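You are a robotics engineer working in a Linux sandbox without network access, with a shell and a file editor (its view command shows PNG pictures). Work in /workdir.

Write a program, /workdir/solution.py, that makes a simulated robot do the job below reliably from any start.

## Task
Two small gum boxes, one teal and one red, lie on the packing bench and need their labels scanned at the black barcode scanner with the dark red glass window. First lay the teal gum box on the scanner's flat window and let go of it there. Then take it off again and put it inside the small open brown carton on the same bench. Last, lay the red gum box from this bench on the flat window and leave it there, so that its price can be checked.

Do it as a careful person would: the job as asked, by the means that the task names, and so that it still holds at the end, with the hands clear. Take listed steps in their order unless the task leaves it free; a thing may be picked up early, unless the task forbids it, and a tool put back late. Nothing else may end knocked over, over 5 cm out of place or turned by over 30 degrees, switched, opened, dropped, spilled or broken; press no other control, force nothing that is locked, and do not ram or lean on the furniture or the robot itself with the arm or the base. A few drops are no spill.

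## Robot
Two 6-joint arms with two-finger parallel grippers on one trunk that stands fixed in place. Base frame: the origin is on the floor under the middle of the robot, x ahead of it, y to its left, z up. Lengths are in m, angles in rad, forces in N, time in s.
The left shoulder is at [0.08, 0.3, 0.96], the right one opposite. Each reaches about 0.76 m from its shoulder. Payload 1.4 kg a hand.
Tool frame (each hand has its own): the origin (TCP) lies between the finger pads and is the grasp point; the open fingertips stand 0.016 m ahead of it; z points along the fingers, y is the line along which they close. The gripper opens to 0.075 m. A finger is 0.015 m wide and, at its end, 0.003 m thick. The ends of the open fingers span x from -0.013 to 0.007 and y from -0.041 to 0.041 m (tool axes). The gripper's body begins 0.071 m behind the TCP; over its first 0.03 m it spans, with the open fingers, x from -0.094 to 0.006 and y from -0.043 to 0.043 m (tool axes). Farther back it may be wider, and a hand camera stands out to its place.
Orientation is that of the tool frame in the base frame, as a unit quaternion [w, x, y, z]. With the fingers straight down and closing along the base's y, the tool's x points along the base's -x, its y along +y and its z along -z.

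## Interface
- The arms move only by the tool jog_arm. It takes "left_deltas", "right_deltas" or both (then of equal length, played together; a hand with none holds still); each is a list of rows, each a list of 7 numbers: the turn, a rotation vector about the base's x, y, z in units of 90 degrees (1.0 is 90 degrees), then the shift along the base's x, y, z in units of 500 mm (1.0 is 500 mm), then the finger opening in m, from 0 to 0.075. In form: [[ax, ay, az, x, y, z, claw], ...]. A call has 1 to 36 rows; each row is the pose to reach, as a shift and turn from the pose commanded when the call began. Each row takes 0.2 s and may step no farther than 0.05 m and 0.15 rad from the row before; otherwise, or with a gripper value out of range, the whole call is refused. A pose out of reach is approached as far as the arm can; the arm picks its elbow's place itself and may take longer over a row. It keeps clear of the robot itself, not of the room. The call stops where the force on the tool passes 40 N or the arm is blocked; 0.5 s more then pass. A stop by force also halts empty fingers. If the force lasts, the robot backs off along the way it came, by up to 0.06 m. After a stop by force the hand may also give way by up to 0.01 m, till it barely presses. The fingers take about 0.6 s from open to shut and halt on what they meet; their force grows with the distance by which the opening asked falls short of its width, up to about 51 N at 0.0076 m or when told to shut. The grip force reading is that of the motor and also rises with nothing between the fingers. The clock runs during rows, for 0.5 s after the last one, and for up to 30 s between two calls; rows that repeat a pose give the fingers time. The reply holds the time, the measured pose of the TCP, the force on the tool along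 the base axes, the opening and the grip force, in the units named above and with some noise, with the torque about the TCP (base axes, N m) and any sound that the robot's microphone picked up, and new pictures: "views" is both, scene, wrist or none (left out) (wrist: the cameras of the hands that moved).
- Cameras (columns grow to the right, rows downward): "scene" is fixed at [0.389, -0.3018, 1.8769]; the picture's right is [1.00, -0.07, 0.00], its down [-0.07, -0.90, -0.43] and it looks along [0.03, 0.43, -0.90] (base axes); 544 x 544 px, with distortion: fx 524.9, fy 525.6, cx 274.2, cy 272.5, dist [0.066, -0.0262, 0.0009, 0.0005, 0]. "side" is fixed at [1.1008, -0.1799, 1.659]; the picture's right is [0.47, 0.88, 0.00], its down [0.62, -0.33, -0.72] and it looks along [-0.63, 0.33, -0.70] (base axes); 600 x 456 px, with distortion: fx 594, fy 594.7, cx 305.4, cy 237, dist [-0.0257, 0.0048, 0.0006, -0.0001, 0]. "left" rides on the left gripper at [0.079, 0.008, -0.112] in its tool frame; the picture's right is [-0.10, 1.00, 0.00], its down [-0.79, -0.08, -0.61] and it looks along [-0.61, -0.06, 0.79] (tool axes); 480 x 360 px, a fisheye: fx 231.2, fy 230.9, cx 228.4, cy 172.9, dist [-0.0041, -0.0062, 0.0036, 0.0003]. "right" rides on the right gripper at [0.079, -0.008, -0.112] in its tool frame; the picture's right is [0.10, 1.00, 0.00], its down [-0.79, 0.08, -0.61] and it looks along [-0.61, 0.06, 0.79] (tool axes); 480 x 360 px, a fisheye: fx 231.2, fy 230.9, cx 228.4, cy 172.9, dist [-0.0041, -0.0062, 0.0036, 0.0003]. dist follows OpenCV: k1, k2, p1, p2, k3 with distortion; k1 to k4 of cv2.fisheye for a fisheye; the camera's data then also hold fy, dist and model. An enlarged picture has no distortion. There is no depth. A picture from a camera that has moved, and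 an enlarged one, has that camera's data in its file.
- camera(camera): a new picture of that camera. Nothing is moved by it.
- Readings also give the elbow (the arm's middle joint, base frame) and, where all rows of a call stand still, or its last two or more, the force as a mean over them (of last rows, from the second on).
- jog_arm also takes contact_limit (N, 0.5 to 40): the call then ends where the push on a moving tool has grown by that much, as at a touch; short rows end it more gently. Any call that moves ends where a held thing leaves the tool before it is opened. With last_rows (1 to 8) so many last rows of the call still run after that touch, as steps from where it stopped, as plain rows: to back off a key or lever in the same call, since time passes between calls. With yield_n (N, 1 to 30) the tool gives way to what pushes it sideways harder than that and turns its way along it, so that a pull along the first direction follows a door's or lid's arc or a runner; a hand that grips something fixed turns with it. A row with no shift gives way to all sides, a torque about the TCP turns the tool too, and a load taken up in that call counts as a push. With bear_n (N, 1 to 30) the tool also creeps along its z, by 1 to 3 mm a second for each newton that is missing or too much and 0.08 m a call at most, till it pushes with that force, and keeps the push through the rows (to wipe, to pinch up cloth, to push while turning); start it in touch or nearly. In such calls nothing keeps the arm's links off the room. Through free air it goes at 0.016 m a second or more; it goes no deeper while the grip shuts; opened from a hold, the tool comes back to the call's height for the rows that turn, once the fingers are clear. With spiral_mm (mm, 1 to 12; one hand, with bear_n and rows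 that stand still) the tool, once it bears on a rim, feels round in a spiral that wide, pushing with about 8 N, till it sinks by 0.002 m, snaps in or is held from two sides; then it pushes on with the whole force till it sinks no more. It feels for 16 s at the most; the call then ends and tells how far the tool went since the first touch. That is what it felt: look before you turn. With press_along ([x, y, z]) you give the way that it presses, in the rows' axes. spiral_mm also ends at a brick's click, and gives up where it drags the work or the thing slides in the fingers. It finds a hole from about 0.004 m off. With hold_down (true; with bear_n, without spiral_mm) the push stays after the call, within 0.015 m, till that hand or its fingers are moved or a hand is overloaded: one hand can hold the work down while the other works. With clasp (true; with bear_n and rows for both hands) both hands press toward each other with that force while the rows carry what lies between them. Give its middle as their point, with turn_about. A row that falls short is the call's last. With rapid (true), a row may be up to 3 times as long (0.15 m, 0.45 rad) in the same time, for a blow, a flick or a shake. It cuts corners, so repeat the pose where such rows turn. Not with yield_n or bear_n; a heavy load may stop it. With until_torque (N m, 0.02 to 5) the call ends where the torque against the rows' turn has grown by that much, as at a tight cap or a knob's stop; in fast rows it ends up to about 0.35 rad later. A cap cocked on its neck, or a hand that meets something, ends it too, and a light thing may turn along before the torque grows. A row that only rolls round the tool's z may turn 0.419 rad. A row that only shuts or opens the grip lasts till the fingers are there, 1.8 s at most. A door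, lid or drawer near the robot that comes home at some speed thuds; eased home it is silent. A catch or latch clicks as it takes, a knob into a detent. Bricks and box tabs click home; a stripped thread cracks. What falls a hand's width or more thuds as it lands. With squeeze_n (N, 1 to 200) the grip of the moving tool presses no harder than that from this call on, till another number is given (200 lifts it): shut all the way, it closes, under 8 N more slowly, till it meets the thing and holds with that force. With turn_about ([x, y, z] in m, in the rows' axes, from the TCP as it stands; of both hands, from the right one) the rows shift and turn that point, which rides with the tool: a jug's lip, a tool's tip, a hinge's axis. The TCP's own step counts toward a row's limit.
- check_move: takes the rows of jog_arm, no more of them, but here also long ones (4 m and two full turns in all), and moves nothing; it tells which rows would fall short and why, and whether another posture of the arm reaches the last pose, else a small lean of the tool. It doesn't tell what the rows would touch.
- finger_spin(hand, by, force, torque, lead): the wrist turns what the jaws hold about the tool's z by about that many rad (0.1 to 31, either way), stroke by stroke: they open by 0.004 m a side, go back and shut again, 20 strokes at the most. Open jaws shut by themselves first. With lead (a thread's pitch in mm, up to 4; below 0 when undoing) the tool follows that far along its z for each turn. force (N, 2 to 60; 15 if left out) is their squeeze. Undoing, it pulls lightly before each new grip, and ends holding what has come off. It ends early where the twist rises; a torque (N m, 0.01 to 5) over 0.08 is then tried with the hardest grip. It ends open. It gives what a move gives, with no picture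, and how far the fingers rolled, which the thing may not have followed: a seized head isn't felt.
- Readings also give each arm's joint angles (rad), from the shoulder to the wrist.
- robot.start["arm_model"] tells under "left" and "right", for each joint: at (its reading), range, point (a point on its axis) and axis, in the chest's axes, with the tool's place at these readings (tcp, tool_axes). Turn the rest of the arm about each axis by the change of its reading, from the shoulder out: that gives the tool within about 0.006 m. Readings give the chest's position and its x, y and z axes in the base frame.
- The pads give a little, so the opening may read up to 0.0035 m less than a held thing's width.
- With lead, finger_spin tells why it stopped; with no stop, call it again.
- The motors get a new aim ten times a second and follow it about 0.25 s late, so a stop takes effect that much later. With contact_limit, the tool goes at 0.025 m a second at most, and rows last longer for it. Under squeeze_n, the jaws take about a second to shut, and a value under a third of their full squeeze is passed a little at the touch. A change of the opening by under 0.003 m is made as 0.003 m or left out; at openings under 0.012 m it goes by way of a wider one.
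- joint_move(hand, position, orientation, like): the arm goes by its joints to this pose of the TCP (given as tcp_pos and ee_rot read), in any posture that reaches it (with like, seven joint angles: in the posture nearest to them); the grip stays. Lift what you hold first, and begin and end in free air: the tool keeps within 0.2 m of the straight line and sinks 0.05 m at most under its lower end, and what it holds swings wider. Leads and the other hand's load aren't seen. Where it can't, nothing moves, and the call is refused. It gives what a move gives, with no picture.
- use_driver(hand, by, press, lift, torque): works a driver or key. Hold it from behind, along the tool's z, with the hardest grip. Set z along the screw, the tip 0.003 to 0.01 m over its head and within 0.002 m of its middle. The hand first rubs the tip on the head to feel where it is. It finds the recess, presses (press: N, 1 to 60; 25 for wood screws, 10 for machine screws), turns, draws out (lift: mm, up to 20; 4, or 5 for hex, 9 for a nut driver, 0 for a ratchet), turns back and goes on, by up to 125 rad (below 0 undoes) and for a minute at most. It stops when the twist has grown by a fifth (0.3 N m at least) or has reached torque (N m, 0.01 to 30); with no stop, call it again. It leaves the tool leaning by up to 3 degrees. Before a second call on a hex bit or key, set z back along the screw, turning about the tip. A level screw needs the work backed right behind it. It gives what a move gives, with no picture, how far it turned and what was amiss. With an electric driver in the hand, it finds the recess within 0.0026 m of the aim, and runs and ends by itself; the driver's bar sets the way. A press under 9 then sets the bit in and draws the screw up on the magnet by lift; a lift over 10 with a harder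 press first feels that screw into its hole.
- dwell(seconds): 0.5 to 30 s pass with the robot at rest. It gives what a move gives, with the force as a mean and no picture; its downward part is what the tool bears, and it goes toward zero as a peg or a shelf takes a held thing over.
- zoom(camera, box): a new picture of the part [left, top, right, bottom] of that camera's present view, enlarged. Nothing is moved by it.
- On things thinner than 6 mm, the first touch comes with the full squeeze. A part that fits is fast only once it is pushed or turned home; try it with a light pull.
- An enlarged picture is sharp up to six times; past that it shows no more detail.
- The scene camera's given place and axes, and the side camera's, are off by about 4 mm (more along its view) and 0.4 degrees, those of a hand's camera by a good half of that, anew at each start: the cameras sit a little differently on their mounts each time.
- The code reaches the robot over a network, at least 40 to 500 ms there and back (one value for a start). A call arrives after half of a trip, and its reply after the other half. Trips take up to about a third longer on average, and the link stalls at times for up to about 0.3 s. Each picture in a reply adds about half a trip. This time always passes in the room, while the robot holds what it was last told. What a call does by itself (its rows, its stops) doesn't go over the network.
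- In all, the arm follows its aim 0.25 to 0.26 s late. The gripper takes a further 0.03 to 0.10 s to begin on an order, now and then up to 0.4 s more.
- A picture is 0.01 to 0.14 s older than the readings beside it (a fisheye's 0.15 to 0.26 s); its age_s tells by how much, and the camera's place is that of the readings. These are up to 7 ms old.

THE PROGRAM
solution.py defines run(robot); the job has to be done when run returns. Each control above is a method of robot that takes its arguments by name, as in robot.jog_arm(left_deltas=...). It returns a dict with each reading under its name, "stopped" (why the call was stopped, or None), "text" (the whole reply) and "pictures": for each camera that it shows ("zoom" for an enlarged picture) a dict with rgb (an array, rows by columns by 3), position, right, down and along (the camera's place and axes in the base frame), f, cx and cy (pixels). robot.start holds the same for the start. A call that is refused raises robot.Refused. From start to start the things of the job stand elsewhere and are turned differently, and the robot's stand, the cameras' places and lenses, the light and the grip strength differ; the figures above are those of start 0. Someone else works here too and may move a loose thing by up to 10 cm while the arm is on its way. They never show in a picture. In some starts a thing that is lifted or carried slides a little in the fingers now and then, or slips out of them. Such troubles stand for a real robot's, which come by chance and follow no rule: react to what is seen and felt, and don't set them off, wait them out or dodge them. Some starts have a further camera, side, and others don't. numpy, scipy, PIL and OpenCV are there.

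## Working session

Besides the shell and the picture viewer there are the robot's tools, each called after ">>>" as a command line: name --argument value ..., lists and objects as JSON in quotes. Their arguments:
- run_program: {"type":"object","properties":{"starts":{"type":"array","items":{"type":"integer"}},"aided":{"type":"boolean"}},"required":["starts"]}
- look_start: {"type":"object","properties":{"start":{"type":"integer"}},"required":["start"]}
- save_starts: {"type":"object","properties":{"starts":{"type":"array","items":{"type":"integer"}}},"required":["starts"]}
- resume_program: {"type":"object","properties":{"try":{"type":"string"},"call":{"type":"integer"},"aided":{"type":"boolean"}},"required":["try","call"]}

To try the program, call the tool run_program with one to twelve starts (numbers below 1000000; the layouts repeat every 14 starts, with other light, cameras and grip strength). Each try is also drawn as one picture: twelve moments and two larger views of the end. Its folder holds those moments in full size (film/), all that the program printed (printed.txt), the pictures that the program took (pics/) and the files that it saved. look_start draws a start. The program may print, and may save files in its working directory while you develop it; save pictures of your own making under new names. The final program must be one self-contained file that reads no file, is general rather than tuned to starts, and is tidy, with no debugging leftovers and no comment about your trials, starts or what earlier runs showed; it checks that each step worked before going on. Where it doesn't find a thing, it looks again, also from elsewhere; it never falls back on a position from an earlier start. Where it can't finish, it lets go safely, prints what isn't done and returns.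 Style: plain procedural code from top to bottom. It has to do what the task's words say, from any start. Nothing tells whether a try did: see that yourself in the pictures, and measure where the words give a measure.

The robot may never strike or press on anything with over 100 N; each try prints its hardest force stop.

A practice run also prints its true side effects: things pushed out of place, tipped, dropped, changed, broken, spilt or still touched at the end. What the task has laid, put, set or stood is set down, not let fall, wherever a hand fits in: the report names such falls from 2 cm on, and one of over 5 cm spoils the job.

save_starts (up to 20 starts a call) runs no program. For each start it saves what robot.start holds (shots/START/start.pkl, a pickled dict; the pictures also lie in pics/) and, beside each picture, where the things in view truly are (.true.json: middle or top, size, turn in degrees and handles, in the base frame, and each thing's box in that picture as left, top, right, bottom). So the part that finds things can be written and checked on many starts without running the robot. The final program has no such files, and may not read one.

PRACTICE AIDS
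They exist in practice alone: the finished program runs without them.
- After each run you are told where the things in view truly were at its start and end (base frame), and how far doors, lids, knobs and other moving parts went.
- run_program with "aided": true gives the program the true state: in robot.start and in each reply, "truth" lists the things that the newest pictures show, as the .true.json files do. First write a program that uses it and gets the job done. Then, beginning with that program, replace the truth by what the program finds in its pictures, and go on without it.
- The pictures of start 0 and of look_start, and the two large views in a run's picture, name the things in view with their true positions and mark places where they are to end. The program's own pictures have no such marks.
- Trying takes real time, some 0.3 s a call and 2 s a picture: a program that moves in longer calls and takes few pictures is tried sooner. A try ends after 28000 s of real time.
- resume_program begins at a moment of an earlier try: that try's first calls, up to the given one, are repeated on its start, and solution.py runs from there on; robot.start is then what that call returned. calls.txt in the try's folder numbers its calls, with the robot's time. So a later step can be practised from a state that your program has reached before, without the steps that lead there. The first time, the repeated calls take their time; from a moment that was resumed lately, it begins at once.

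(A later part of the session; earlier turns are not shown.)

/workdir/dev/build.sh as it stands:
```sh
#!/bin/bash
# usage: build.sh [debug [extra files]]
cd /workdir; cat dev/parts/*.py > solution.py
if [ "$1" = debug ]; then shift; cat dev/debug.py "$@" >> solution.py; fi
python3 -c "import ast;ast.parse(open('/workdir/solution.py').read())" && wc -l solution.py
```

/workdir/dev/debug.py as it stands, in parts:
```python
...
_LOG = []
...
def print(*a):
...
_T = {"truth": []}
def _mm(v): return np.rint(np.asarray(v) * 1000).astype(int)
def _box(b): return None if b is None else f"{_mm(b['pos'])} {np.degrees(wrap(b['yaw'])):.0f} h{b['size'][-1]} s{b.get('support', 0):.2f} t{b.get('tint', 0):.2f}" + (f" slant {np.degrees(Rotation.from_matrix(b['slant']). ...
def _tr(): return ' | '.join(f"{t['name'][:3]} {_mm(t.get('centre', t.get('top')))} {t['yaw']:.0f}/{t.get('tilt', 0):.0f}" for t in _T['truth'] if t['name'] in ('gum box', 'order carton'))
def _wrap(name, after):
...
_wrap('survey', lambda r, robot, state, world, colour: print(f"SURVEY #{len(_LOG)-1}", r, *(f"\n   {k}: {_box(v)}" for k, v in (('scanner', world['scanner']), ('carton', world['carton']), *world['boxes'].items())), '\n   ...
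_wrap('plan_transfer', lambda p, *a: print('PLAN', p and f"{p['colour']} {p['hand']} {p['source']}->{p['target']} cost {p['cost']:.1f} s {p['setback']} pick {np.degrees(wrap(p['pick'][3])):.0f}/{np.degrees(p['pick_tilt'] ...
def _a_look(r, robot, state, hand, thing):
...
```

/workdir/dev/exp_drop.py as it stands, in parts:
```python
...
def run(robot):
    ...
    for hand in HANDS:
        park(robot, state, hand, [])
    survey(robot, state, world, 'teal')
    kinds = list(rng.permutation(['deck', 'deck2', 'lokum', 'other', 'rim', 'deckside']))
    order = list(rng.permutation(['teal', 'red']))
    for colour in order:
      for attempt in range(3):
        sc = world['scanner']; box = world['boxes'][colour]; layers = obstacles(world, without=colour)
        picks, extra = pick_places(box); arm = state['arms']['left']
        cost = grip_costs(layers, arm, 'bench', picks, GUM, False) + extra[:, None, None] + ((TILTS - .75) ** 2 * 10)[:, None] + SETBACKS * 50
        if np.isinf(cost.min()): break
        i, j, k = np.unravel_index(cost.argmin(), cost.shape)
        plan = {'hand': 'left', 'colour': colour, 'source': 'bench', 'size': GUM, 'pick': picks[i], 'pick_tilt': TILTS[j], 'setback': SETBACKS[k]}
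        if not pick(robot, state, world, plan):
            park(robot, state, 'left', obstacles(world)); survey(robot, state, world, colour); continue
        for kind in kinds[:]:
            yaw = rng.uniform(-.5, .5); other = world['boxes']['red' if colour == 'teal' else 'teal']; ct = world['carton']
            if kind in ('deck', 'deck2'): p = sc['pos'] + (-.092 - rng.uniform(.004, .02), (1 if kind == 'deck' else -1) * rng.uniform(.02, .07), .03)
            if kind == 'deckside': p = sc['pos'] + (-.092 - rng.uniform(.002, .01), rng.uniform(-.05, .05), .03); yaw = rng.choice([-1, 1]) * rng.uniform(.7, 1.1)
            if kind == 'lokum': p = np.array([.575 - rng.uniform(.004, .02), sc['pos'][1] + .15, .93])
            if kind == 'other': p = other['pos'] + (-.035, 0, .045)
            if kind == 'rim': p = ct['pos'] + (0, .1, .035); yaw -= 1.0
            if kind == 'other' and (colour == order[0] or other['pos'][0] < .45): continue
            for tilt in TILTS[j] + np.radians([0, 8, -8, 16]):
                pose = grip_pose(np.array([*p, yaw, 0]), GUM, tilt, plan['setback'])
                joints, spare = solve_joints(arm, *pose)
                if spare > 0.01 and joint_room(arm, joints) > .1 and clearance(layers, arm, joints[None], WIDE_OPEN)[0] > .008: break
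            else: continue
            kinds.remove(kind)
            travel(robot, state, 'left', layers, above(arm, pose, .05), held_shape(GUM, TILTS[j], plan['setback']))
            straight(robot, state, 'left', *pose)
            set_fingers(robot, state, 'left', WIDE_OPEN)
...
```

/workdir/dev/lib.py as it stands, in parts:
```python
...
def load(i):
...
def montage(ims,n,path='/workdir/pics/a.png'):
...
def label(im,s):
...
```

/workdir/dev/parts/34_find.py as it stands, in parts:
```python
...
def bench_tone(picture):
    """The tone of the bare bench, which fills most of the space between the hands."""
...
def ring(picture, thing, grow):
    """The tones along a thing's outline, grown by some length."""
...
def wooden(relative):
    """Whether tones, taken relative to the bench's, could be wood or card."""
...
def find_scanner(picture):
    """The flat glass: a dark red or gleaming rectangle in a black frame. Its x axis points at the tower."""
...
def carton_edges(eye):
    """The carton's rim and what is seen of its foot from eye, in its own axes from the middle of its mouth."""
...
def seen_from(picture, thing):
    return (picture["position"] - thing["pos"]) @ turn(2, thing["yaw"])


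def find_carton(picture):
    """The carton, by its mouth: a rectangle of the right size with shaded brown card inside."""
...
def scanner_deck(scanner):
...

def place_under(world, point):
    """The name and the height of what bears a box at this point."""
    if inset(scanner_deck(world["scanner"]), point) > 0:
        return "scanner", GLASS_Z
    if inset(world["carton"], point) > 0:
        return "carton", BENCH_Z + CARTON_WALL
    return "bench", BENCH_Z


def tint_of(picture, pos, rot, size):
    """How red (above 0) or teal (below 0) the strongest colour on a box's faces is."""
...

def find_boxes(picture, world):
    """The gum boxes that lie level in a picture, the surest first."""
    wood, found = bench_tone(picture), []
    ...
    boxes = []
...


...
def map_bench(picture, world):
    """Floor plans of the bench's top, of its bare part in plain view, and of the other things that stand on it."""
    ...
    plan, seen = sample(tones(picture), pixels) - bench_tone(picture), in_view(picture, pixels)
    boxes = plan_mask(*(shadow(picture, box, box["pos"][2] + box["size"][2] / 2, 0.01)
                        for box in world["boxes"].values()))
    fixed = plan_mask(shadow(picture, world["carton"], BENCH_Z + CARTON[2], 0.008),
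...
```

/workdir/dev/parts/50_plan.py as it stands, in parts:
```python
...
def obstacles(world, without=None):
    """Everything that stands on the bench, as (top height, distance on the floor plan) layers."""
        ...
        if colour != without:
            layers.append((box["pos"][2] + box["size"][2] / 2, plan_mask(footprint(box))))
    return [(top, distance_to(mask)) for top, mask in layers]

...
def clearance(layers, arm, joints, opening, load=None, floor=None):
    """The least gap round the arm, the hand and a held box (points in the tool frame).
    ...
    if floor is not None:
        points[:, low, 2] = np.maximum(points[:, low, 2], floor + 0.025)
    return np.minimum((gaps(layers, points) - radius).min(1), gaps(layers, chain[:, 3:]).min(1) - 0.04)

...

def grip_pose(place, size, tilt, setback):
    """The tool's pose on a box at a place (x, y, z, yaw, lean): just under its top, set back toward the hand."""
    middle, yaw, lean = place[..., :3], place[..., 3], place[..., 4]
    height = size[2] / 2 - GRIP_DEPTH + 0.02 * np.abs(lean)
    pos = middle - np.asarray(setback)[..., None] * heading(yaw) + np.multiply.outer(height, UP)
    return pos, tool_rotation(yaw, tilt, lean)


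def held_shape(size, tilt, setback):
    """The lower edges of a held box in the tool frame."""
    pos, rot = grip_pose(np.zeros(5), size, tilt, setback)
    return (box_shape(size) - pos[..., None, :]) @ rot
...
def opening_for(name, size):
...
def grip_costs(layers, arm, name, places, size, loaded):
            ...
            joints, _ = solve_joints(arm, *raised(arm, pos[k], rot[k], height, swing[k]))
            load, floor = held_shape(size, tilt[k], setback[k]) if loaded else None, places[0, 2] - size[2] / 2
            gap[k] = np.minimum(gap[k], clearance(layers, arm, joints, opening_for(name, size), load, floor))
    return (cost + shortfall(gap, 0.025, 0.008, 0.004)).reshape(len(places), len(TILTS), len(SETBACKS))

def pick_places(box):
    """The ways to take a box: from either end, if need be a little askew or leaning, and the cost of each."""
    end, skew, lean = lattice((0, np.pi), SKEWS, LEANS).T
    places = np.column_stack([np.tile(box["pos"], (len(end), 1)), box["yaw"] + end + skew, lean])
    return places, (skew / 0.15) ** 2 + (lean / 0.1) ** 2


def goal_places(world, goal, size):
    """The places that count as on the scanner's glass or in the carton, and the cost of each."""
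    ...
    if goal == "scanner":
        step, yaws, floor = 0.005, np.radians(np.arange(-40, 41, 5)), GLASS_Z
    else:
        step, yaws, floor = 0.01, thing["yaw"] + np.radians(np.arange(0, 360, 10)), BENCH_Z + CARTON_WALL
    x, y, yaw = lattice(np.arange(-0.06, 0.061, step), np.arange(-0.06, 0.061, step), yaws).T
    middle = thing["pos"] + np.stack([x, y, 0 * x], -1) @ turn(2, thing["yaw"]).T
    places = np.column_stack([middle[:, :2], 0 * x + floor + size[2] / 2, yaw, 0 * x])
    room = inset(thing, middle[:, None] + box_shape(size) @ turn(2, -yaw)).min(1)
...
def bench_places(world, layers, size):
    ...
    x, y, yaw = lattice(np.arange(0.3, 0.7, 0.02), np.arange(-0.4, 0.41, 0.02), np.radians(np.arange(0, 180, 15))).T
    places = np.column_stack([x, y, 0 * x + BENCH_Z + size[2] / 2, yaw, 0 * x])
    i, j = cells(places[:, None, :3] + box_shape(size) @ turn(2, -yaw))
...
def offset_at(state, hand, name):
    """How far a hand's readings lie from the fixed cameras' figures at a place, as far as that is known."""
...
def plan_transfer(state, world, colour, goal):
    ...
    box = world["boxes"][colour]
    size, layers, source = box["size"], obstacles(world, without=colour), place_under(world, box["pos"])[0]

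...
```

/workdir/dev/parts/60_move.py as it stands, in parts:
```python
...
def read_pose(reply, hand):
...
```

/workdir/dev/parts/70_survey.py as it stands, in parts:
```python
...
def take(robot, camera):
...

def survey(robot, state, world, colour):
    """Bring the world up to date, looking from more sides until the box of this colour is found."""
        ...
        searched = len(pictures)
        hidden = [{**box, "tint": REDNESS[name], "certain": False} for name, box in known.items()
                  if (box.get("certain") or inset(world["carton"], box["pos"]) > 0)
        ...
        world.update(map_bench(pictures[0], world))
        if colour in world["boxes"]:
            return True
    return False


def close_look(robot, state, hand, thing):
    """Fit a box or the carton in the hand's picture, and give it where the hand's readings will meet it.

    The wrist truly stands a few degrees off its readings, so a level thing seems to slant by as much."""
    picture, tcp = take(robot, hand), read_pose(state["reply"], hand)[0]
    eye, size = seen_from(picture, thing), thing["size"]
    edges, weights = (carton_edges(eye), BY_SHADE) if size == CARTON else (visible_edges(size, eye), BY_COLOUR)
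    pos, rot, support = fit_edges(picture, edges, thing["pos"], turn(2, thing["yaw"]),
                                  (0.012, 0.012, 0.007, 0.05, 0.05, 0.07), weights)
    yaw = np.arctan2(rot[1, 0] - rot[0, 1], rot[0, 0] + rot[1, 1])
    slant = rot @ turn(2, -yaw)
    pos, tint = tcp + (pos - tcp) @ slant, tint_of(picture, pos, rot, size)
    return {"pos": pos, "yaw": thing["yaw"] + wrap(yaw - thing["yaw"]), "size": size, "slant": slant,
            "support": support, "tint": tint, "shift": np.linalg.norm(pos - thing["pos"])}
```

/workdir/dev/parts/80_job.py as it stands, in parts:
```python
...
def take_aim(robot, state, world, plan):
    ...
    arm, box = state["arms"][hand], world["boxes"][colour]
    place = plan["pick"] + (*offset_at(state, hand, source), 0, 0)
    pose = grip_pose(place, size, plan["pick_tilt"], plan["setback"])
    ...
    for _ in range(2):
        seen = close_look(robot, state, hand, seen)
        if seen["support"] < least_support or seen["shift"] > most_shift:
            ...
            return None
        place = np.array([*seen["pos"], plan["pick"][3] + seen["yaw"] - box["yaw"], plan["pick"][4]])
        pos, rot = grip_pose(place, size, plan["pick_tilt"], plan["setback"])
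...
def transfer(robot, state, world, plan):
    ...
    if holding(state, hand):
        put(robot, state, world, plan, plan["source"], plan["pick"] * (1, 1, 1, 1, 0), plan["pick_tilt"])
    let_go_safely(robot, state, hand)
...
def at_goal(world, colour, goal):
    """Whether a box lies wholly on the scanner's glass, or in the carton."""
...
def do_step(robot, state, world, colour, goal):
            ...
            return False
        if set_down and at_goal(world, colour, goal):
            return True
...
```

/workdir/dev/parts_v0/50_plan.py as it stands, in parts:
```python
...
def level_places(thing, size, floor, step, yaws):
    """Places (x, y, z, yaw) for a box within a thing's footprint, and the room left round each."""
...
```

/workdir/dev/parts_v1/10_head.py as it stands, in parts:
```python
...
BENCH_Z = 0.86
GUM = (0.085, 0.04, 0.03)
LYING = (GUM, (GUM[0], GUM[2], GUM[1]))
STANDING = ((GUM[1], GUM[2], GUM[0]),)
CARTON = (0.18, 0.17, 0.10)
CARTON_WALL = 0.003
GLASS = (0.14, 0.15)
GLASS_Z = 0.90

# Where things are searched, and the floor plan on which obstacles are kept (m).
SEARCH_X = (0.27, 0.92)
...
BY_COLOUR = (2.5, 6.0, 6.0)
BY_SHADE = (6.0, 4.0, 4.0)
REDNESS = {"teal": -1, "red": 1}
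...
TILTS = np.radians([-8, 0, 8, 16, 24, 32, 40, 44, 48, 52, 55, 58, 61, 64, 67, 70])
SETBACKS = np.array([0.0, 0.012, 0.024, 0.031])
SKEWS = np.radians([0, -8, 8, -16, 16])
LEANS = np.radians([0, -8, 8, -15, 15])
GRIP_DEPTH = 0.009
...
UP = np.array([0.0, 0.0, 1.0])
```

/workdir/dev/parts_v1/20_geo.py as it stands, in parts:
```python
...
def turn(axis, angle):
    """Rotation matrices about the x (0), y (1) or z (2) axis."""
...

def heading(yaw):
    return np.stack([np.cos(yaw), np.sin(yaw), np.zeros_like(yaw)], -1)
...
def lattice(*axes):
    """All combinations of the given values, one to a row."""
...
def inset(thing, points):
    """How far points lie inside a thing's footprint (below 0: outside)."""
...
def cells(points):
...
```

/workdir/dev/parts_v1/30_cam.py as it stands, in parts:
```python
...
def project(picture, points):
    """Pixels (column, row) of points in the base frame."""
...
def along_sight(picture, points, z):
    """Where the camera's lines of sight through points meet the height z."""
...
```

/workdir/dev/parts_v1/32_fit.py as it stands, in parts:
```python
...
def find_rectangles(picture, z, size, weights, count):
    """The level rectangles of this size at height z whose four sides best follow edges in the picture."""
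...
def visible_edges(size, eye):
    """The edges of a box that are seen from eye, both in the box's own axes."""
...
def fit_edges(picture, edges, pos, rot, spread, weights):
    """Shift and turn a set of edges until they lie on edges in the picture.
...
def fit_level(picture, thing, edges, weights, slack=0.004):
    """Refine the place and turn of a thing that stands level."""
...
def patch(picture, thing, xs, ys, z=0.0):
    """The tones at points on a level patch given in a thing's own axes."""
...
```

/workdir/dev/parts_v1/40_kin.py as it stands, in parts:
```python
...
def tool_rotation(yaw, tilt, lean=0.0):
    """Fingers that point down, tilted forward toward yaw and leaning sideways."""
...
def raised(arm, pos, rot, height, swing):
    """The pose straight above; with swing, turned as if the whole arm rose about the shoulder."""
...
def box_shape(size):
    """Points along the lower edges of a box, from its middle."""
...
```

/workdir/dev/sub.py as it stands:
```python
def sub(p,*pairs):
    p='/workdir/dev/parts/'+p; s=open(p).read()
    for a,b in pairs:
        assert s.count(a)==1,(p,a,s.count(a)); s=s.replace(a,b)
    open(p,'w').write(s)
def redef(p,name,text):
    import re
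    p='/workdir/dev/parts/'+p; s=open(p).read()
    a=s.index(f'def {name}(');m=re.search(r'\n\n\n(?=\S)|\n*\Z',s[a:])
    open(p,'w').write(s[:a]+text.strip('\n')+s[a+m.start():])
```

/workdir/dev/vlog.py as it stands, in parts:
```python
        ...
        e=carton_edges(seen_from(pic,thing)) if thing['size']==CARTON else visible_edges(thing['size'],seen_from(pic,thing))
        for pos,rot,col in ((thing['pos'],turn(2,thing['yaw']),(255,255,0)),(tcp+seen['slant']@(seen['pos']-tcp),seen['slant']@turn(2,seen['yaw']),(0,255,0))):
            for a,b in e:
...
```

```bash
cd /workdir; cat > dev/t19.py <<'E'
exec(open('/workdir/dev/lib.py').read())
def resting(picture,pos,rot,floor):
    return along_sight(picture,pos,floor+np.abs(rot[2])@GUM/2)
def fit_any(picture,pos,rot,floor,spread):
    pos=resting(picture,pos,rot,floor)
    return fit_edges(picture,visible_edges(GUM,(picture['position']-pos)@rot),pos,rot,spread,BY_COLOUR)
ims=[]
a,b=int(sys.argv[1]),int(sys.argv[2])
for d,W,bs in pickle.load(open('/tmp/w012.pkl','rb'))[a:b]:
    L=pickle.load(open(d+'/log.pkl','rb'))
    for r in L:
        if r['cam']!='zoomscene': continue
        t=r['truth'][0];pic=r['pic']
        m=[b for b in bs if np.linalg.norm(b['pos']-t['centre'])<.045]
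        if not m: continue
        box=m[0];t0=time.time()
        lev=fit_level(pic,box,visible_edges(box['size'],seen_from(pic,box)),BY_COLOUR,0.003)
        fits=[]
        for p,ro in np.radians(lattice((-45,-22,0,22,45),range(0,180,30))):
            rot=turn(2,box['yaw'])@turn(1,p)@turn(0,ro)
            fits.append(fit_any(pic,box['pos'],rot,BENCH_Z,(.005,.005,.003,.15,.15,.12)))
        fits.sort(key=lambda f:-f[2])
        fits2=sorted([fit_any(pic,f[0],f[1],BENCH_Z,(.002,.002,.005,.08,.08,.05)) for f in fits[:5]],key=lambda f:-f[2])
        pos,rot,s=fits2[0];p2=resting(pic,pos,rot,BENCH_Z)
        print(d[-2:],t['yaw'],t.get('tilt',0),f"lev {lev['support']:.2f} |",' '.join(f"{f[2]:.2f}/{np.degrees(np.arccos(abs(f[1][2,2]))):.0f}" for f in fits[:5]),'|',' '.join(f"{f[2]:.2f}/{np.degrees(np.arccos(abs(f[1][2,2]))):.0f}" for f in fits2),np.rint((p2-t['centre'])*1000),f'{time.time()-t0:.1f}s',flush=True)
        im=pic['rgb'].copy()
        for e in visible_edges(GUM,(pic['position']-pos)@rot):
            cv2.polylines(im,[np.rint(project(pic,pos+e@rot.T)*16).astype(np.int32)],False,(0,0,255),2,cv2.LINE_AA,4)
        ims.append(label(cv2.resize(im,(270,270),interpolation=cv2.INTER_AREA),d[-2:]))
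pickle.dump(ims,open(f'/tmp/ims{a}.pkl','wb'))
E
export OMP_NUM_THREADS=1 OPENBLAS_NUM_THREADS=1; (python3 dev/t19.py 0 6 > /tmp/a.txt & python3 dev/t19.py 6 12 > /tmp/b.txt; wait); cat /tmp/a.txt /tmp/b.txt; python3 -c "
exec(open('/workdir/dev/lib.py').read())
montage(pickle.load(open('/tmp/ims0.pkl','rb'))+pickle.load(open('/tmp/ims6.pkl','rb')),6)"
```

```text
28 116.0 90 lev 0.78 | 0.88/81 0.88/81 0.83/82 0.80/82 0.79/81 | 0.90/83 0.90/81 0.88/82 0.80/82 0.78/82 [2. 3. 2.] 2.1s
28 -169.0 39 lev 0.62 | 0.91/39 0.90/40 0.80/35 0.80/34 0.77/52 | 0.91/39 0.91/39 0.91/39 0.91/39 0.73/53 [0. 2. 0.] 2.2s
29 4.0 42 lev 0.58 | 0.89/42 0.88/42 0.80/43 0.79/21 0.77/10 | 0.92/42 0.89/42 0.89/42 0.75/10 0.74/11 [5. 2. 1.] 2.1s
29 22.0 0 lev 0.82 | 0.87/4 0.84/6 0.81/28 0.80/53 0.79/12 | 0.91/1 0.90/1 0.87/4 0.80/27 0.79/58 [5. 1. 1.] 2.4s
30 -13.0 90 lev 0.75 | 0.90/81 0.90/82 0.89/81 0.89/81 0.88/81 | 0.92/82 0.92/82 0.91/83 0.89/81 0.89/81 [-5. -1.  8.] 1.9s
30 112.0 90 lev 0.77 | 0.82/78 0.77/89 0.77/78 0.77/89 0.74/78 | 0.86/90 0.80/78 0.77/89 0.77/89 0.73/81 [-4. -2.  1.] 2.0s
31 -148.0 0 lev 0.78 | 0.84/31 0.84/31 0.81/10 0.80/32 0.79/10 | 0.90/1 0.90/1 0.82/31 0.81/31 0.81/31 [-3. -3.  0.] 1.5s
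31 35.0 0 lev 0.81 | 0.87/5 0.85/54 0.83/6 0.81/54 0.78/13 | 0.92/1 0.87/5 0.83/10 0.79/57 0.78/57 [-3. -3.  1.] 1.6s
33 174.0 35 lev 0.60 | 0.87/35 0.77/31 0.68/22 0.67/21 0.67/59 | 0.88/36 0.87/35 0.66/22 0.64/26 0.63/59 [-0.  3.  1.] 1.5s
33 11.0 0 lev 0.80 | 0.80/1 0.79/1 0.77/3 0.69/56 0.67/88 | 0.81/1 0.81/1 0.81/1 0.75/56 0.66/88 [-1.  2.  0.] 1.7s
34 22.0 32 lev 0.50 | 0.83/31 0.83/32 0.76/34 0.70/49 0.70/50 | 0.83/32 0.83/32 0.83/32 0.70/49 0.70/50 [ 3. 10. -0.] 1.7s
34 -26.0 28 lev 0.62 | 0.92/28 0.92/28 0.71/66 0.65/81 0.64/89 | 0.92/28 0.92/28 0.71/66 0.65/81 0.59/90 [ 3. 10.  1.] 1.6s
35 -25.0 51 lev 0.47 | 0.99/50 0.90/20 0.89/17 0.88/32 0.85/26 | 0.99/51 0.87/20 0.87/32 0.85/28 0.82/18 [ 5. -3. -0.] 2.0s
35 -27.0 33 lev 0.41 | 0.95/36 0.94/26 0.92/34 0.91/39 0.89/31 | 0.97/34 0.97/34 0.93/27 0.92/34 0.92/33 [ 5. -2.  1.] 2.1s
36 -8.0 36 lev 0.52 | 0.86/36 0.74/57 0.73/37 0.69/56 0.69/59 | 0.88/36 0.88/36 0.75/57 0.74/57 0.73/57 [-3.  5.  0.] 1.8s
36 -23.0 90 lev 0.89 | 0.89/89 0.83/89 0.75/77 0.73/64 0.72/89 | 0.89/89 0.89/89 0.81/89 0.72/64 0.70/78 [-2.  5.  0.] 2.1s
38 163.0 33 lev 0.58 | 0.92/35 0.88/36 0.85/21 0.85/22 0.84/11 | 0.93/34 0.93/34 0.84/12 0.84/22 0.84/22 [  1. -12.   1.] 1.9s
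38 13.0 36 lev 0.80 | 0.95/36 0.95/37 0.89/37 0.85/12 0.84/13 | 0.91/37 0.91/37 0.91/37 0.85/12 0.84/13 [  0. -12.  -0.] 1.5s
39 119.0 90 lev 0.78 | 0.79/89 0.77/64 0.77/64 0.75/88 0.75/26 | 0.79/89 0.79/89 0.74/26 0.70/65 0.69/65 [-1. -4.  1.] 1.7s
39 2.0 90 lev 0.90 | 0.96/88 0.93/88 0.92/87 0.89/87 0.89/87 | 0.97/90 0.96/88 0.96/88 0.87/87 0.87/87 [-1. -4.  1.] 2.1s
40 -177.0 0 lev 0.86 | 0.86/1 0.86/1 0.83/11 0.82/80 0.81/29 | 0.93/1 0.86/1 0.86/1 0.81/80 0.78/29 [12. -3.  1.] 1.8s
41 172.0 22 lev 0.79 | 0.88/9 0.88/23 0.86/10 0.85/24 0.83/23 | 0.89/23 0.89/10 0.89/23 0.89/23 0.87/10 [7. 3. 0.] 2.1s
41 -96.0 180 lev 0.88 | 0.89/2 0.77/89 0.77/38 0.77/89 0.72/9 | 0.86/1 0.86/2 0.74/89 0.72/37 0.67/89 [7. 2. 1.] 2.2s
```

View /workdir/pics/a.png

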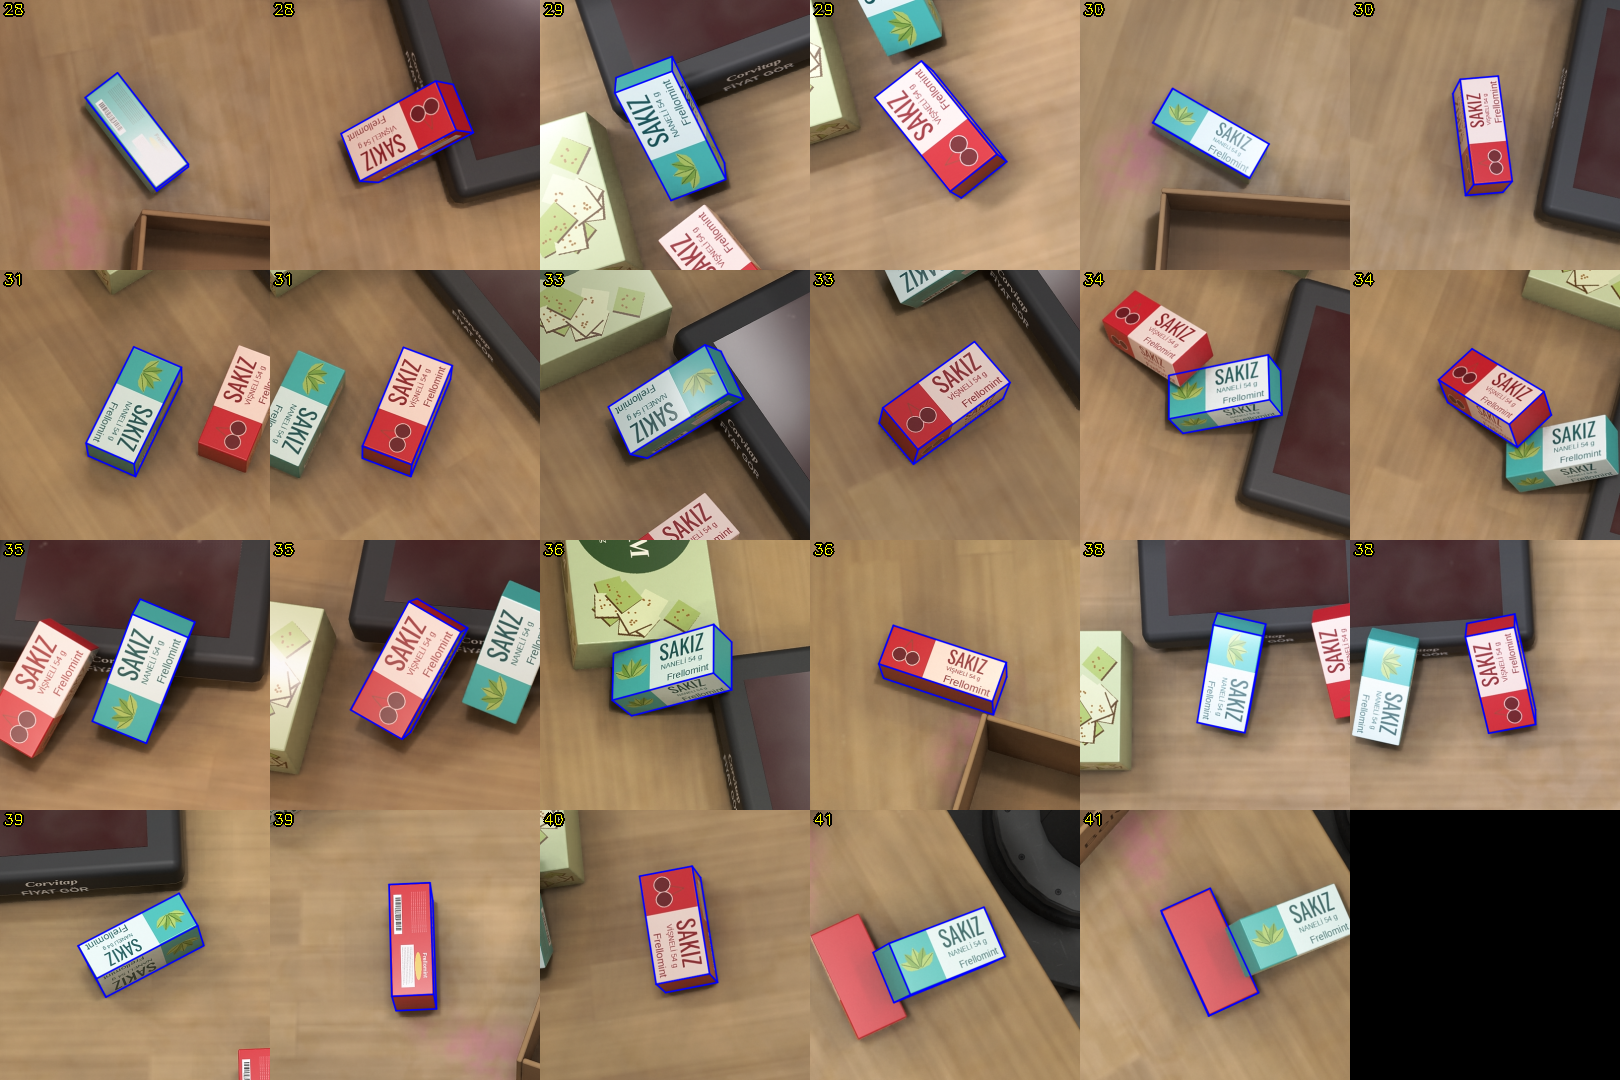

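```bash
cd /workdir; cat > dev/t20.py <<'E'
exec(open('/workdir/dev/lib.py').read())
def cands(picture, world):
    wood, found = bench_tone(picture), []
    for size in LYING:
        for rank,top in enumerate(find_rectangles(picture, BENCH_Z + size[2], size, BY_COLOUR, 14)):
            place, floor = place_under(world, along_sight(picture, top["pos"], GLASS_Z + size[2]))
            if place != "scanner":
                place, floor = place_under(world, top["pos"])
            box = {**top, "pos": along_sight(picture, top["pos"], floor + size[2]) - size[2] / 2 * UP}
            box = fit_level(picture, box, visible_edges(size, seen_from(picture, box)), BY_COLOUR, 0.003)
            face = patch(picture, box, *(np.linspace(-0.42, 0.42, 9) * side for side in size[:2]), size[2] / 2) - wood
            printed = (face[:, 2] > 0.1) & (face[:, 0] > -0.8)
            pale = printed & (face[:, 0] > -0.3) & (np.abs(face[:, 1] + 0.1) < 0.25)
            vivid = printed & (np.abs(face[:, 1]) > 0.45)
            around = ring(picture, box, 0.016) - wood
            alone = wooden(around) | (around[:, 0] < -0.2) | (place != "bench")
            borne = place != "bench" or world["bench"][cells(box["pos"])]
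            found.append({**box,'rank':rank,'f':(box['support'],printed.mean(),pale.mean(),vivid.mean(),alone.mean(),tint_of(picture, box["pos"], turn(2, box["yaw"]), size)),'borne':borne,'place':place})
    return found
pics=[]
for d in sorted(glob.glob('/workdir/runs/01[012]_*'))[int(sys.argv[1])::2]:
    L=pickle.load(open(d+'/log.pkl','rb'))
    S=[r for r in L if r['cam'] in ('scene','side')]
    for r in (S[:2] if '012' in d else S[-1:]):
        pic=r['pic'];T=[t for t in r['truth'] if t['name']=='gum box']
        sc=[q for q in S if q['cam']=='scene'][0]['pic']
        W={'scanner':find_scanner(sc),'carton':find_carton(sc),'boxes':{}};W.update(map_bench(sc,W))
        C=cands(pic,W)
        for c in C:
            if c['borne'] and c['f'][0]>.55 and c['f'][1]>.5 and min(np.linalg.norm(c['pos']-t['centre']) for t in T)>.06: print('false',d[-11:],r['cam'],c['rank'],c['pos'],np.round(c['f'],2))
        for t in T:
            m=[c for c in C if np.linalg.norm(c['pos']-t['centre'])<.04]
            ok=[c for c in m if c['rank']<8 and c['borne'] and c['f'][0]>.66 and c['f'][1]>.7 and c['f'][4]>.7 and (c['f'][2]>.25 or c['f'][3]>.5)]
            if not ok: print('MISS',d[-11:],r['cam'],t['centre'],t.get('tilt'),*[(c['rank'],c['borne'],np.round(c['f'],2)) for c in sorted(m,key=lambda c:-c['f'][0])[:2]],flush=True)
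E
export OMP_NUM_THREADS=1 OPENBLAS_NUM_THREADS=1; (python3 dev/t20.py 0 > /tmp/a.txt & python3 dev/t20.py 1 > /tmp/b.txt; wait); cat /tmp/a.txt /tmp/b.txt | sort | sed 's/np.True_/T/g;s/array//g' | cut -c1-220
```

```text
MISS 012_start28 side [0.483, 0.13, 0.88] 90
MISS 012_start28 side [0.66, 0.236, 0.899] 39 (11, True, ([0.66, 0.78, 0.1 , 0.6 , 1.  , 1.08])) (6, T, ([0.64, 0.79, 0.48, 0.23, 0.88, 0.92]))
MISS 012_start29 side [0.655, 0.342, 0.899] 42 (3, T, ([ 0.6 ,  0.73,  0.56,  0.11,  0.65, -0.65])) (2, T, ([ 0.58,  0.94,  0.48,  0.37,  0.77, -0.65]))
MISS 012_start30 side [0.477, -0.013, 0.88] 90 (5, T, ([ 0.58,  0.72,  0.07,  0.53,  0.9 , -0.54])) (7, T, ([ 0.51,  0.58,  0.11,  0.37,  1.  , -0.43]))
MISS 012_start34 side [0.651, 0.255, 0.897] 32 (11, T, ([0.84, 0.93, 0.12, 0.72, 0.83, 1.09])) (11, T, ([ 0.74,  0.9 ,  0.65,  0.21,  0.77, -0.33]))
MISS 012_start35 side [0.649, 0.226, 0.898] 33 (11, T, ([0.73, 1.  , 0.84, 0.11, 0.58, 0.91])) (9, T, ([0.72, 0.93, 0.41, 0.2 , 0.73, 0.73]))
MISS 012_start35 side [0.668, 0.158, 0.906] 51 (0, T, ([0.58, 0.57, 0.3 , 0.07, 0.73, 0.27])) (0, T, ([0.56, 0.46, 0.28, 0.01, 0.94, 0.27]))
MISS 012_start36 side [0.644, 0.368, 0.897] 36 (8, T, ([ 0.69,  0.81,  0.49,  0.28,  0.69, -0.56])) (2, T, ([ 0.58,  0.93,  0.46,  0.46,  0.73, -0.66]))
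MISS 012_start38 side [0.659, 0.107, 0.899] 36 (12, T, ([0.73, 0.47, 0.32, 0.06, 0.73, 1.25])) (4, True, ([0.65, 0.79, 0.27, 0.4 , 1.  , 1.22]))
MISS 012_start40 scene [0.549, 0.391, 0.899] 39 (1, T, ([ 0.79,  0.86,  0.47,  0.33,  0.6 , -0.66])) (1, T, ([ 0.73,  0.81,  0.46,  0.28,  0.62, -0.72]))
MISS 012_start40 side [0.549, 0.391, 0.899] 39 (13, T, ([ 0.63,  0.86,  0.2 ,  0.64,  0.65, -0.68])) (4, T, ([ 0.62,  0.84,  0.19,  0.59,  0.77, -0.49]))
false 010_start11 scene 5 [0.704 0.226 0.92 ] [0.55 0.58 0.   0.   1.   0.86]
false 010_start13 scene 13 [0.707 0.215 0.915] [0.57 0.86 0.53 0.04 1.   0.4 ]
false 011_start10 scene 11 [0.706 0.214 0.915] [0.61 0.84 0.   0.27 1.   0.99]
false 011_start15 scene 10 [0.897 0.322 0.92 ] [0.71 0.52 0.   0.21 1.   0.64]
false 011_start17 scene 12 [0.738 0.219 0.92 ] [0.58 0.88 0.   0.07 1.   0.33]
false 011_start17 scene 13 [0.727 0.2   0.915] [0.68 1.   0.   0.   1.   0.28]
false 011_start17 scene 2 [0.725 0.19  0.92 ] [0.71 0.84 0.   0.   1.   0.17]
false 011_start17 scene 5 [0.726 0.195 0.915] [0.65 0.86 0.   0.   1.   0.22]
false 011_start18 scene 12 [0.692 0.132 0.915] [0.6  0.58 0.   0.   1.   0.45]
false 011_start20 scene 3 [0.703 0.319 0.915] [0.56 0.79 0.44 0.   1.   0.76]
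false 011_start22 scene 10 [0.651 0.451 0.875] [0.56 0.74 0.74 0.   0.65 0.01]
false 011_start22 scene 12 [0.601 0.452 0.875] [0.62 0.65 0.65 0.   0.77 0.05]
false 011_start22 scene 3 [0.623 0.417 0.88 ] [0.59 0.74 0.74 0.   0.71 0.05]
false 011_start22 scene 9 [0.625 0.427 0.875] [0.59 0.67 0.67 0.   0.65 0.05]
false 011_start22 scene 9 [0.65  0.446 0.88 ] [0.56 0.75 0.75 0.   0.54 0.02]
false 011_start23 scene 4 [0.698 0.214 0.915] [0.55 0.78 0.27 0.   1.   0.36]
false 011_start24 scene 11 [0.703 0.228 0.915] [0.57 0.77 0.   0.   1.   0.4 ]
false 012_start28 scene 8 [0.681 0.305 0.92 ] [0.6  0.89 0.   0.   1.   1.16]
false 012_start28 side 10 [0.672 0.318 0.875] [0.66 0.59 0.   0.56 0.92 1.04]
false 012_start28 side 12 [0.668 0.302 0.88 ] [0.59 0.56 0.   0.54 0.92 1.03]
false 012_start28 side 4 [0.688 0.183 0.915] [0.59 0.64 0.09 0.07 1.   0.7 ]
false 012_start29 side 10 [0.622 0.401 0.88 ] [ 0.56  0.68  0.68  0.    0.65 -0.36]
false 012_start33 side 8 [0.886 0.108 0.92 ] [0.66 0.83 0.04 0.   1.   0.04]
false 012_start34 scene 6 [0.687 0.326 0.92 ] [ 0.6   0.74  0.02  0.    1.   -0.49]
false 012_start34 side 9 [0.692 0.209 0.92 ] [ 0.57  0.94  0.63  0.26  1.   -0.38]
false 012_start36 side 3 [0.693 0.324 0.92 ] [ 0.57  0.73  0.25  0.46  1.   -0.71]
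false 012_start38 side 5 [0.695 0.17  0.92 ] [ 0.58  0.56  0.    0.56  1.   -0.77]
false 012_start39 side 5 [0.681 0.115 0.92 ] [ 0.62  0.74  0.05  0.65  1.   -0.42]
false 012_start39 side 7 [0.86  0.077 0.88 ] [0.57 0.6  0.56 0.   0.6  0.12]
false 012_start40 scene 11 [0.614 0.394 0.875] [ 0.57  0.54  0.2   0.35  0.38 -0.59]
false 012_start40 side 3 [0.853 0.226 0.92 ] [ 0.66  0.79  0.01  0.    1.   -0.15]
```

```bash
cd /workdir; python3 - <<'E'
exec(open('/workdir/dev/sub.py').read())
sub('10_head.py',('STANDING = ((GUM[1], GUM[2], GUM[0]),)\n',''),
('GLASS_Z = 0.90\n','GLASS_Z = 0.90\nFLOORS = {"bench": BENCH_Z, "scanner": GLASS_Z, "carton": BENCH_Z + CARTON_WALL}\n'),
('[0.0, 0.012, 0.024, 0.031]','[0.0, 0.012, 0.024, 0.031, 0.041]'),
('SKEWS = np.radians([0, -8, 8, -16, 16])','SKEWS = np.radians([0, -8, 8, -16, 16, -25, 25])'))
sub('20_geo.py',('def heading(yaw):','''def attitude(yaw, pitch=0.0, roll=0.0):
    return turn(2, yaw) @ turn(1, pitch) @ turn(0, roll)


def axes_of(thing):
    """A thing's own axes. Only a box that leans on something has a slope (pitch and roll)."""
    return attitude(thing["yaw"], *thing.get("slope", ()))


def half_height(box):
    return np.abs(axes_of(box)[2]) @ box["size"] / 2


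def heading(yaw):'''))
sub('34_find.py',('''    return (picture["position"] - thing["pos"]) @ turn(2, thing["yaw"])''','''    return (picture["position"] - thing["pos"]) @ axes_of(thing)'''),
('''box["pos"][2] + box["size"][2] / 2, 0.01)
                        for box''','''box["pos"][2] + half_height(box), 0.01) for box'''))
redef('34_find.py','place_under','''
def place_under(world, point):
    """The name of what bears a box at this point."""
    if inset(scanner_deck(world["scanner"]), point) > 0 and point[2] > GLASS_Z + 0.01:
        return "scanner"
    return "carton" if inset(world["carton"], point) > 0 else "bench"
''')
redef('34_find.py','find_boxes','''
def looks_like_gum(picture, box, wood):
    """Whether a box's top is printed like the gum's, and is not just a piece of some larger pack."""
    size = box["size"]
    face = patch(picture, box, *(np.linspace(-0.42, 0.42, 9) * side for side in size[:2]), size[2] / 2) - wood
    printed = (face[:, 2] > 0.1) & (face[:, 0] > -0.8)
    pale = printed & (face[:, 0] > -0.3) & (np.abs(face[:, 1] + 0.1) < 0.25)
    vivid = printed & (np.abs(face[:, 1]) > 0.45)
    around = ring(picture, box, 0.016) - wood
    alone = (wooden(around) | (around[:, 0] < -0.2)).mean() > 0.7 or box["pos"][2] > GLASS_Z
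    return printed.mean() > 0.7 and (pale.mean() > 0.25 or vivid.mean() > 0.5) and (alone or abs(box["tint"]) > 0.45)


def find_boxes(picture, world):
    """The gum boxes in a picture, taken to lie level, the surest first."""
    wood, found = bench_tone(picture), []
    for size in LYING:
        for top in find_rectangles(picture, BENCH_Z + size[2], size, BY_COLOUR, 10):
            on_deck = place_under(world, along_sight(picture, top["pos"], GLASS_Z + size[2])) == "scanner"
            floor = GLASS_Z if on_deck else FLOORS[place_under(world, top["pos"])]
            box = {**top, "pos": along_sight(picture, top["pos"], floor + size[2]) - size[2] / 2 * UP}
            box = fit_level(picture, box, visible_edges(size, seen_from(picture, box)), BY_COLOUR, 0.003)
            box["tint"] = tint_of(picture, box["pos"], axes_of(box), size)
            borne = floor > BENCH_Z or world["bench"][cells(box["pos"])]
            if box["support"] > 0.66 and borne and looks_like_gum(picture, box, wood):
                found.append(box)
    boxes = []
    for box in sorted(found, key=lambda box: -box["support"] - 0.04 * (box["size"] == GUM)):
        if all(inset(other, box["pos"]) < -0.01 for other in boxes):
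            boxes.append(box)
    return boxes


def fit_leaning(picture, box):
    """The box with its slope if, in an enlarged picture, it fits best with one end on the bench and one raised."""
    def resting(guess):
        return {**guess, "pos": along_sight(picture, guess["pos"], BENCH_Z + half_height(guess))}

    def refined(guess, spread):
        edges = visible_edges(guess["size"], seen_from(picture, guess))
        pos, rot, support = fit_edges(picture, edges, guess["pos"], axes_of(guess), spread, BY_COLOUR)
        yaw, *slope = Rotation.from_matrix(rot).as_euler("ZYX")
        return {**guess, "pos": pos, "yaw": yaw, "slope": slope, "support": support, "level": np.hypot(*slope) < 0.17}

    slopes = np.radians(lattice((-45, -22, 0, 22, 45), (-30, 0, 30)))
    rough = [refined(resting({**box, "size": size, "slope": slope}), (0.005, 0.005, 0.003, 0.15, 0.15, 0.12))
             for size in LYING for slope in slopes]
    rough.sort(key=lambda fit: -fit["support"])
    fine = [refined(guess, (0.002, 0.002, 0.005, 0.08, 0.08, 0.05)) for guess in (box, *map(resting, rough[:5]))]
    best = max(fine, key=lambda fit: fit["support"] + 0.03 * fit["level"])
    return box if best["level"] or best["support"] < 0.75 else resting(best)
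''')
sub('50_plan.py',('box["pos"][2] + box["size"][2] / 2, plan_mask','box["pos"][2] + half_height(box), plan_mask'),
('''        points[:, low, 2] = np.maximum(points[:, low, 2], floor + 0.025)
''','''        z = points[:, low, 2]
        points[:, low, 2] = np.where(z > floor - 0.004, np.maximum(z, floor + 0.025), z)
'''),
('grip_pose(np.zeros(5), size','grip_pose(np.zeros(8), size'),
('''            load, floor = held_shape(size, tilt[k], setback[k]) if loaded else None, places[0, 2] - size[2] / 2
            gap[k] = np.minimum(gap[k], clearance(layers, arm, joints, opening_for(name, size), load, floor))''',
'''            load = held_shape(size, tilt[k], setback[k]) if loaded else None
            gap[k] = np.minimum(gap[k], clearance(layers, arm, joints, opening_for(name, size), load, FLOORS[name]))'''),
('''        step, yaws, floor = 0.005, np.radians(np.arange(-40, 41, 5)), GLASS_Z''','''        step, yaws = 0.005, np.radians(np.arange(-40, 41, 5))'''),
('''        step, yaws, floor = 0.01, thing["yaw"] + np.radians(np.arange(0, 360, 10)), BENCH_Z + CARTON_WALL''','''        step, yaws = 0.01, thing["yaw"] + np.radians(np.arange(0, 360, 10))'''),
('''np.column_stack([middle[:, :2], 0 * x + floor + size[2] / 2, yaw, 0 * x])''','''level_places(*middle.T[:2], FLOORS[goal] + size[2] / 2, yaw)'''),
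('''np.column_stack([x, y, 0 * x + BENCH_Z + size[2] / 2, yaw, 0 * x])''','''level_places(x, y, BENCH_Z + size[2] / 2, yaw)'''),
('''place_under(world, box["pos"])[0]''','''place_under(world, box["pos"])'''),
('def goal_places(','''def level_places(x, y, z, yaw):
    return np.column_stack([x, y, np.full(len(x), z), yaw, np.zeros((len(x), 4))])


def goal_places('''))
redef('50_plan.py','grip_pose','''
def grip_pose(place, size, tilt, setback):
    """The tool's pose on a box: just under its top, set back toward the hand.

    A place is the box's x, y, z, yaw, pitch and roll, and then the skew and the lean of the fingers on it."""
    yaw, pitch, roll, skew, lean = np.moveaxis(place[..., 3:], -1, 0)
    axes, height = attitude(yaw, pitch, roll), size[2] / 2 - GRIP_DEPTH + 0.02 * np.abs(lean)
    pos = place[..., :3] - np.asarray(setback)[..., None] * axes[..., 0] + height[..., None] * axes[..., 2]
    return pos, axes @ tool_rotation(skew, tilt, lean)
''')
redef('50_plan.py','pick_places','''
def pick_places(box):
    """The ways to take a box: from either end, if need be a little askew or leaning, and the cost of each."""
    end, skew, lean = lattice((0, np.pi), SKEWS, LEANS).T
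    slope = np.outer(np.cos(end), box.get("slope", (0.0, 0.0)))
    places = np.column_stack([np.tile(box["pos"], (len(end), 1)), box["yaw"] + end, slope, skew, lean])
    return places, (skew / 0.15) ** 2 + (lean / 0.1) ** 2
''')
sub('70_survey.py',('''def survey(''','''def may_lean(world, colour):
    """Whether a box lies so close to something else, or to the scanner's edge, that it may be leaning on it."""
    box = world["boxes"][colour]
    rim = box["pos"] + box_shape(box["size"]) @ turn(2, -box["yaw"])
    if place_under(world, box["pos"]) == "scanner":
        return inset(scanner_deck(world["scanner"]), rim).min() < 0.005
    return min(distance[cells(rim)].min() for _, distance in obstacles(world, without=colour)) < 0.015


def enlarged(robot, camera, picture, thing):
    rows, columns = picture["rgb"].shape[:2]
    middle = np.clip(project(picture, thing["pos"]), 50, (columns - 50, rows - 50))
    window = [int(value) for value in (*(middle - 50), *(middle + 50))]
    return robot.zoom(camera=camera, box=window)["pictures"]["zoom"]


def survey('''),
('''        if colour in world["boxes"]:
            return True''','''        if colour in world["boxes"]:
            box = world["boxes"][colour]
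            if box["support"] and may_lean(world, colour):
                world["boxes"][colour] = fit_leaning(enlarged(robot, "scene", pictures[0], box), box)
            return True'''),
('''"tint": REDNESS[name], "certain": False}''','''"tint": REDNESS[name], "support": 0.0, "certain": False}'''))
redef('70_survey.py','close_look','''
def close_look(robot, state, hand, thing):
    """Fit a box or the carton in the hand's picture, and give it where the hand's readings will meet it.

    The wrist truly stands a few degrees off its readings, so the thing seems to slant by as much."""
    picture, tcp = take(robot, hand), read_pose(state["reply"], hand)[0]
    eye, size, axes = seen_from(picture, thing), thing["size"], axes_of(thing)
    edges, weights = (carton_edges(eye), BY_SHADE) if size == CARTON else (visible_edges(size, eye), BY_COLOUR)
    pos, rot, support = fit_edges(picture, edges, thing["pos"], axes, (0.012, 0.012, 0.007, 0.05, 0.05, 0.07), weights)
    twist = rot @ axes.T
    turned = np.arctan2(twist[1, 0] - twist[0, 1], twist[0, 0] + twist[1, 1])
    slant = twist @ turn(2, -turned)
    pos, tint = tcp + (pos - tcp) @ slant, tint_of(picture, pos, rot, size)
    return {**thing, "pos": pos, "yaw": thing["yaw"] + turned, "slant": slant, "support": support, "tint": tint,
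            "shift": np.linalg.norm(pos - thing["pos"])}
''')
sub('80_job.py',('plan["pick"] + (*offset_at(state, hand, source), 0, 0)','plan["pick"] + np.pad(offset_at(state, hand, source), (0, 5))'),
('box["yaw"], plan["pick"][4]])','box["yaw"], *plan["pick"][4:]])'),
('plan["pick"] * (1, 1, 1, 1, 0)','plan["pick"]'),
('if set_down and at_goal(world, colour, goal):','if set_down and at_goal(world, colour, goal) and "slope" not in world["boxes"][colour]:'))
p='/workdir/dev/debug.py'; s=open(p).read()
s=s.replace("lean {np.degrees(p['pick'][4]):.0f}","prsl {np.degrees(p['pick'][4:]).round()}").replace("""(' laid' if b.get('certain') else '')""","""(' laid' if b.get('certain') else '') + (f" SLOPE {np.degrees(b['slope']).round()}" if 'slope' in b else '')""")
s=s.replace("""turn(2,seen['yaw'])""","axes_of(seen)")
s+='''_wrap('enlarged', lambda r, *a: _LOG.append({'cam': 'zoom', 'pic': r, 'truth': _T['truth']}))
'''
open(p,'w').write(s)
p='/workdir/dev/vlog.py'; s=open(p).read()
s=s.replace("turn(2,seen['yaw'])","axes_of(seen)").replace("turn(2,thing['yaw'])","axes_of(thing)");open(p,'w').write(s)
E
sed -i 's/np.array(\[\*p, yaw, 0\])/np.array([*p, yaw, 0, 0, 0, 0])/' dev/exp_drop.py
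dev/build.sh debug; for s in 28 29 33 34 35 36 38 40 41 30 39; do echo $s $(grep -c "" runs/012_start$s/calls.txt) $(grep -n "camera" runs/012_start$s/calls.txt | grep scene | tail -1 | cut -c1-80); done; tail -8 runs/012_start28/calls.txt | cut -c1-150
```

```text
1172 solution.py
28 46
29 48
33 61
34 55
35 43
36 42
38 56
40 41
41 55
30 42
39 42
39 89.9 s jog_arm
40 95.8 s jog_arm
41 96.1 s camera
42 96.4 s zoom
43 96.8 s zoom
44 97.2 s camera
45 97.5 s zoom
46 97.8 s zoom
```

```bash
cd /workdir; python3 - <<'E'
import pickle,numpy as np
d=pickle.load(open('/workdir/shots/0/start.pkl','rb'))
import json
am=json.loads(json.dumps(d['arm_model'],default=lambda a:np.asarray(a).tolist()))
open('/workdir/dev/resume.py','w').write(f'''
_run2 = run
def run(robot):
    if 'arm_model' not in robot.start:
        robot.start.update({{'arm_model': {am!r}, 'chest position': {list(map(float,d['chest position']))!r}}})
    robot.start['pictures'] = {{'scene': 0}}
    _run2(robot)
''')
E
dev/build.sh debug dev/resume.py; for s in 28 29 33 34 35 36 38 40 41 30 39; do echo -n "$s:$(grep jog_arm runs/012_start$s/calls.txt | tail -1 | cut -d' ' -f1) "; done
```

```text
1179 solution.py
28:40 29:42 33:55 34:49 35:37 36:36 38:50 40:35 41:49 30:36 39:36 
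```

>>> resume_program --try "012_start28" --call 40 --aided true

```text
start 28: the program ran to its end; ended at 733 s after 267 calls; force stops 0; side effects: heap gum doesn't lie flat; picture: runs/013_start28/film.png
truly, at the start (base frame, m): gum box middle [0.334, 0.095, 0.875], turned -61.0 degrees; price checker window top [0.772, 0.285, 0.9], turned -86.0 degrees; order carton top [0.534, -0.039, 0.863], turned -16.0 degrees; gum box middle [0.514, 0.197, 0.875], turned 127.0 degrees; turkish delight box middle [0.63, 0.48, 0.88], turned -90.0 degrees; order carton middle [0.534, -0.039, 0.91], turned -16.0 degrees; turkish delight box middle [0.63, 0.68, 0.88], turned -90.0 degrees
truly, at the end (base frame, m): gum box middle [0.519, -0.046, 0.884], turned -107.0 degrees; price checker window top [0.772, 0.285, 0.9], turned -86.0 degrees; order carton top [0.534, -0.038, 0.863], turned -16.0 degrees; gum box middle [0.649, 0.245, 0.896], turned -169.0 degrees; biscuit pack middle [0.42, 0.75, 0.891], turned -90.0 degrees; turkish delight box middle [0.63, 0.48, 0.88], turned -90.0 degrees
truly, parts that move: date coder power switch turns from 0 (shut) to 90 (open) degrees: 0 at the start, 0 to 0 on the way, 0 at the end; tape feeder tape roll turns from 0 (shut) to 360 (open) degrees: 0 at the start, 0 to 0 on the way, 0 at the end; tape feeder lever turns from 0 (shut) to 70 (open) degrees: -0 at the start, -0 to -0 on the way, -0 at the end; date coder lever turns from 42 (shut) to -3 (open) degrees: 42 at the start, 42 to 42 on the way, 42 at the end
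The teal box lies on the scanner.
The teal box is not where it was seen.
The right hand stopped: stopped in row 7 (right hand): the held thing left the tool; the commanded pose is now the measured one
The right hand stopped: stopped in row 8 (right hand): the held thing left the tool; the commanded pose is now the measured one
The teal box lies in the carton.
The red box did not come to rest where it should.
The fingers don't get round the red box.
The fingers don't get round the red box.
The fingers don't get round the red box.
The fingers don't get round the red box.
The fingers don't get round the red box.
The fingers don't get round the red box.
The fingers don't get round the red box.
The fingers don't get round the red box.
The fingers don't get round the red box.
Not done: red box to the scanner
```

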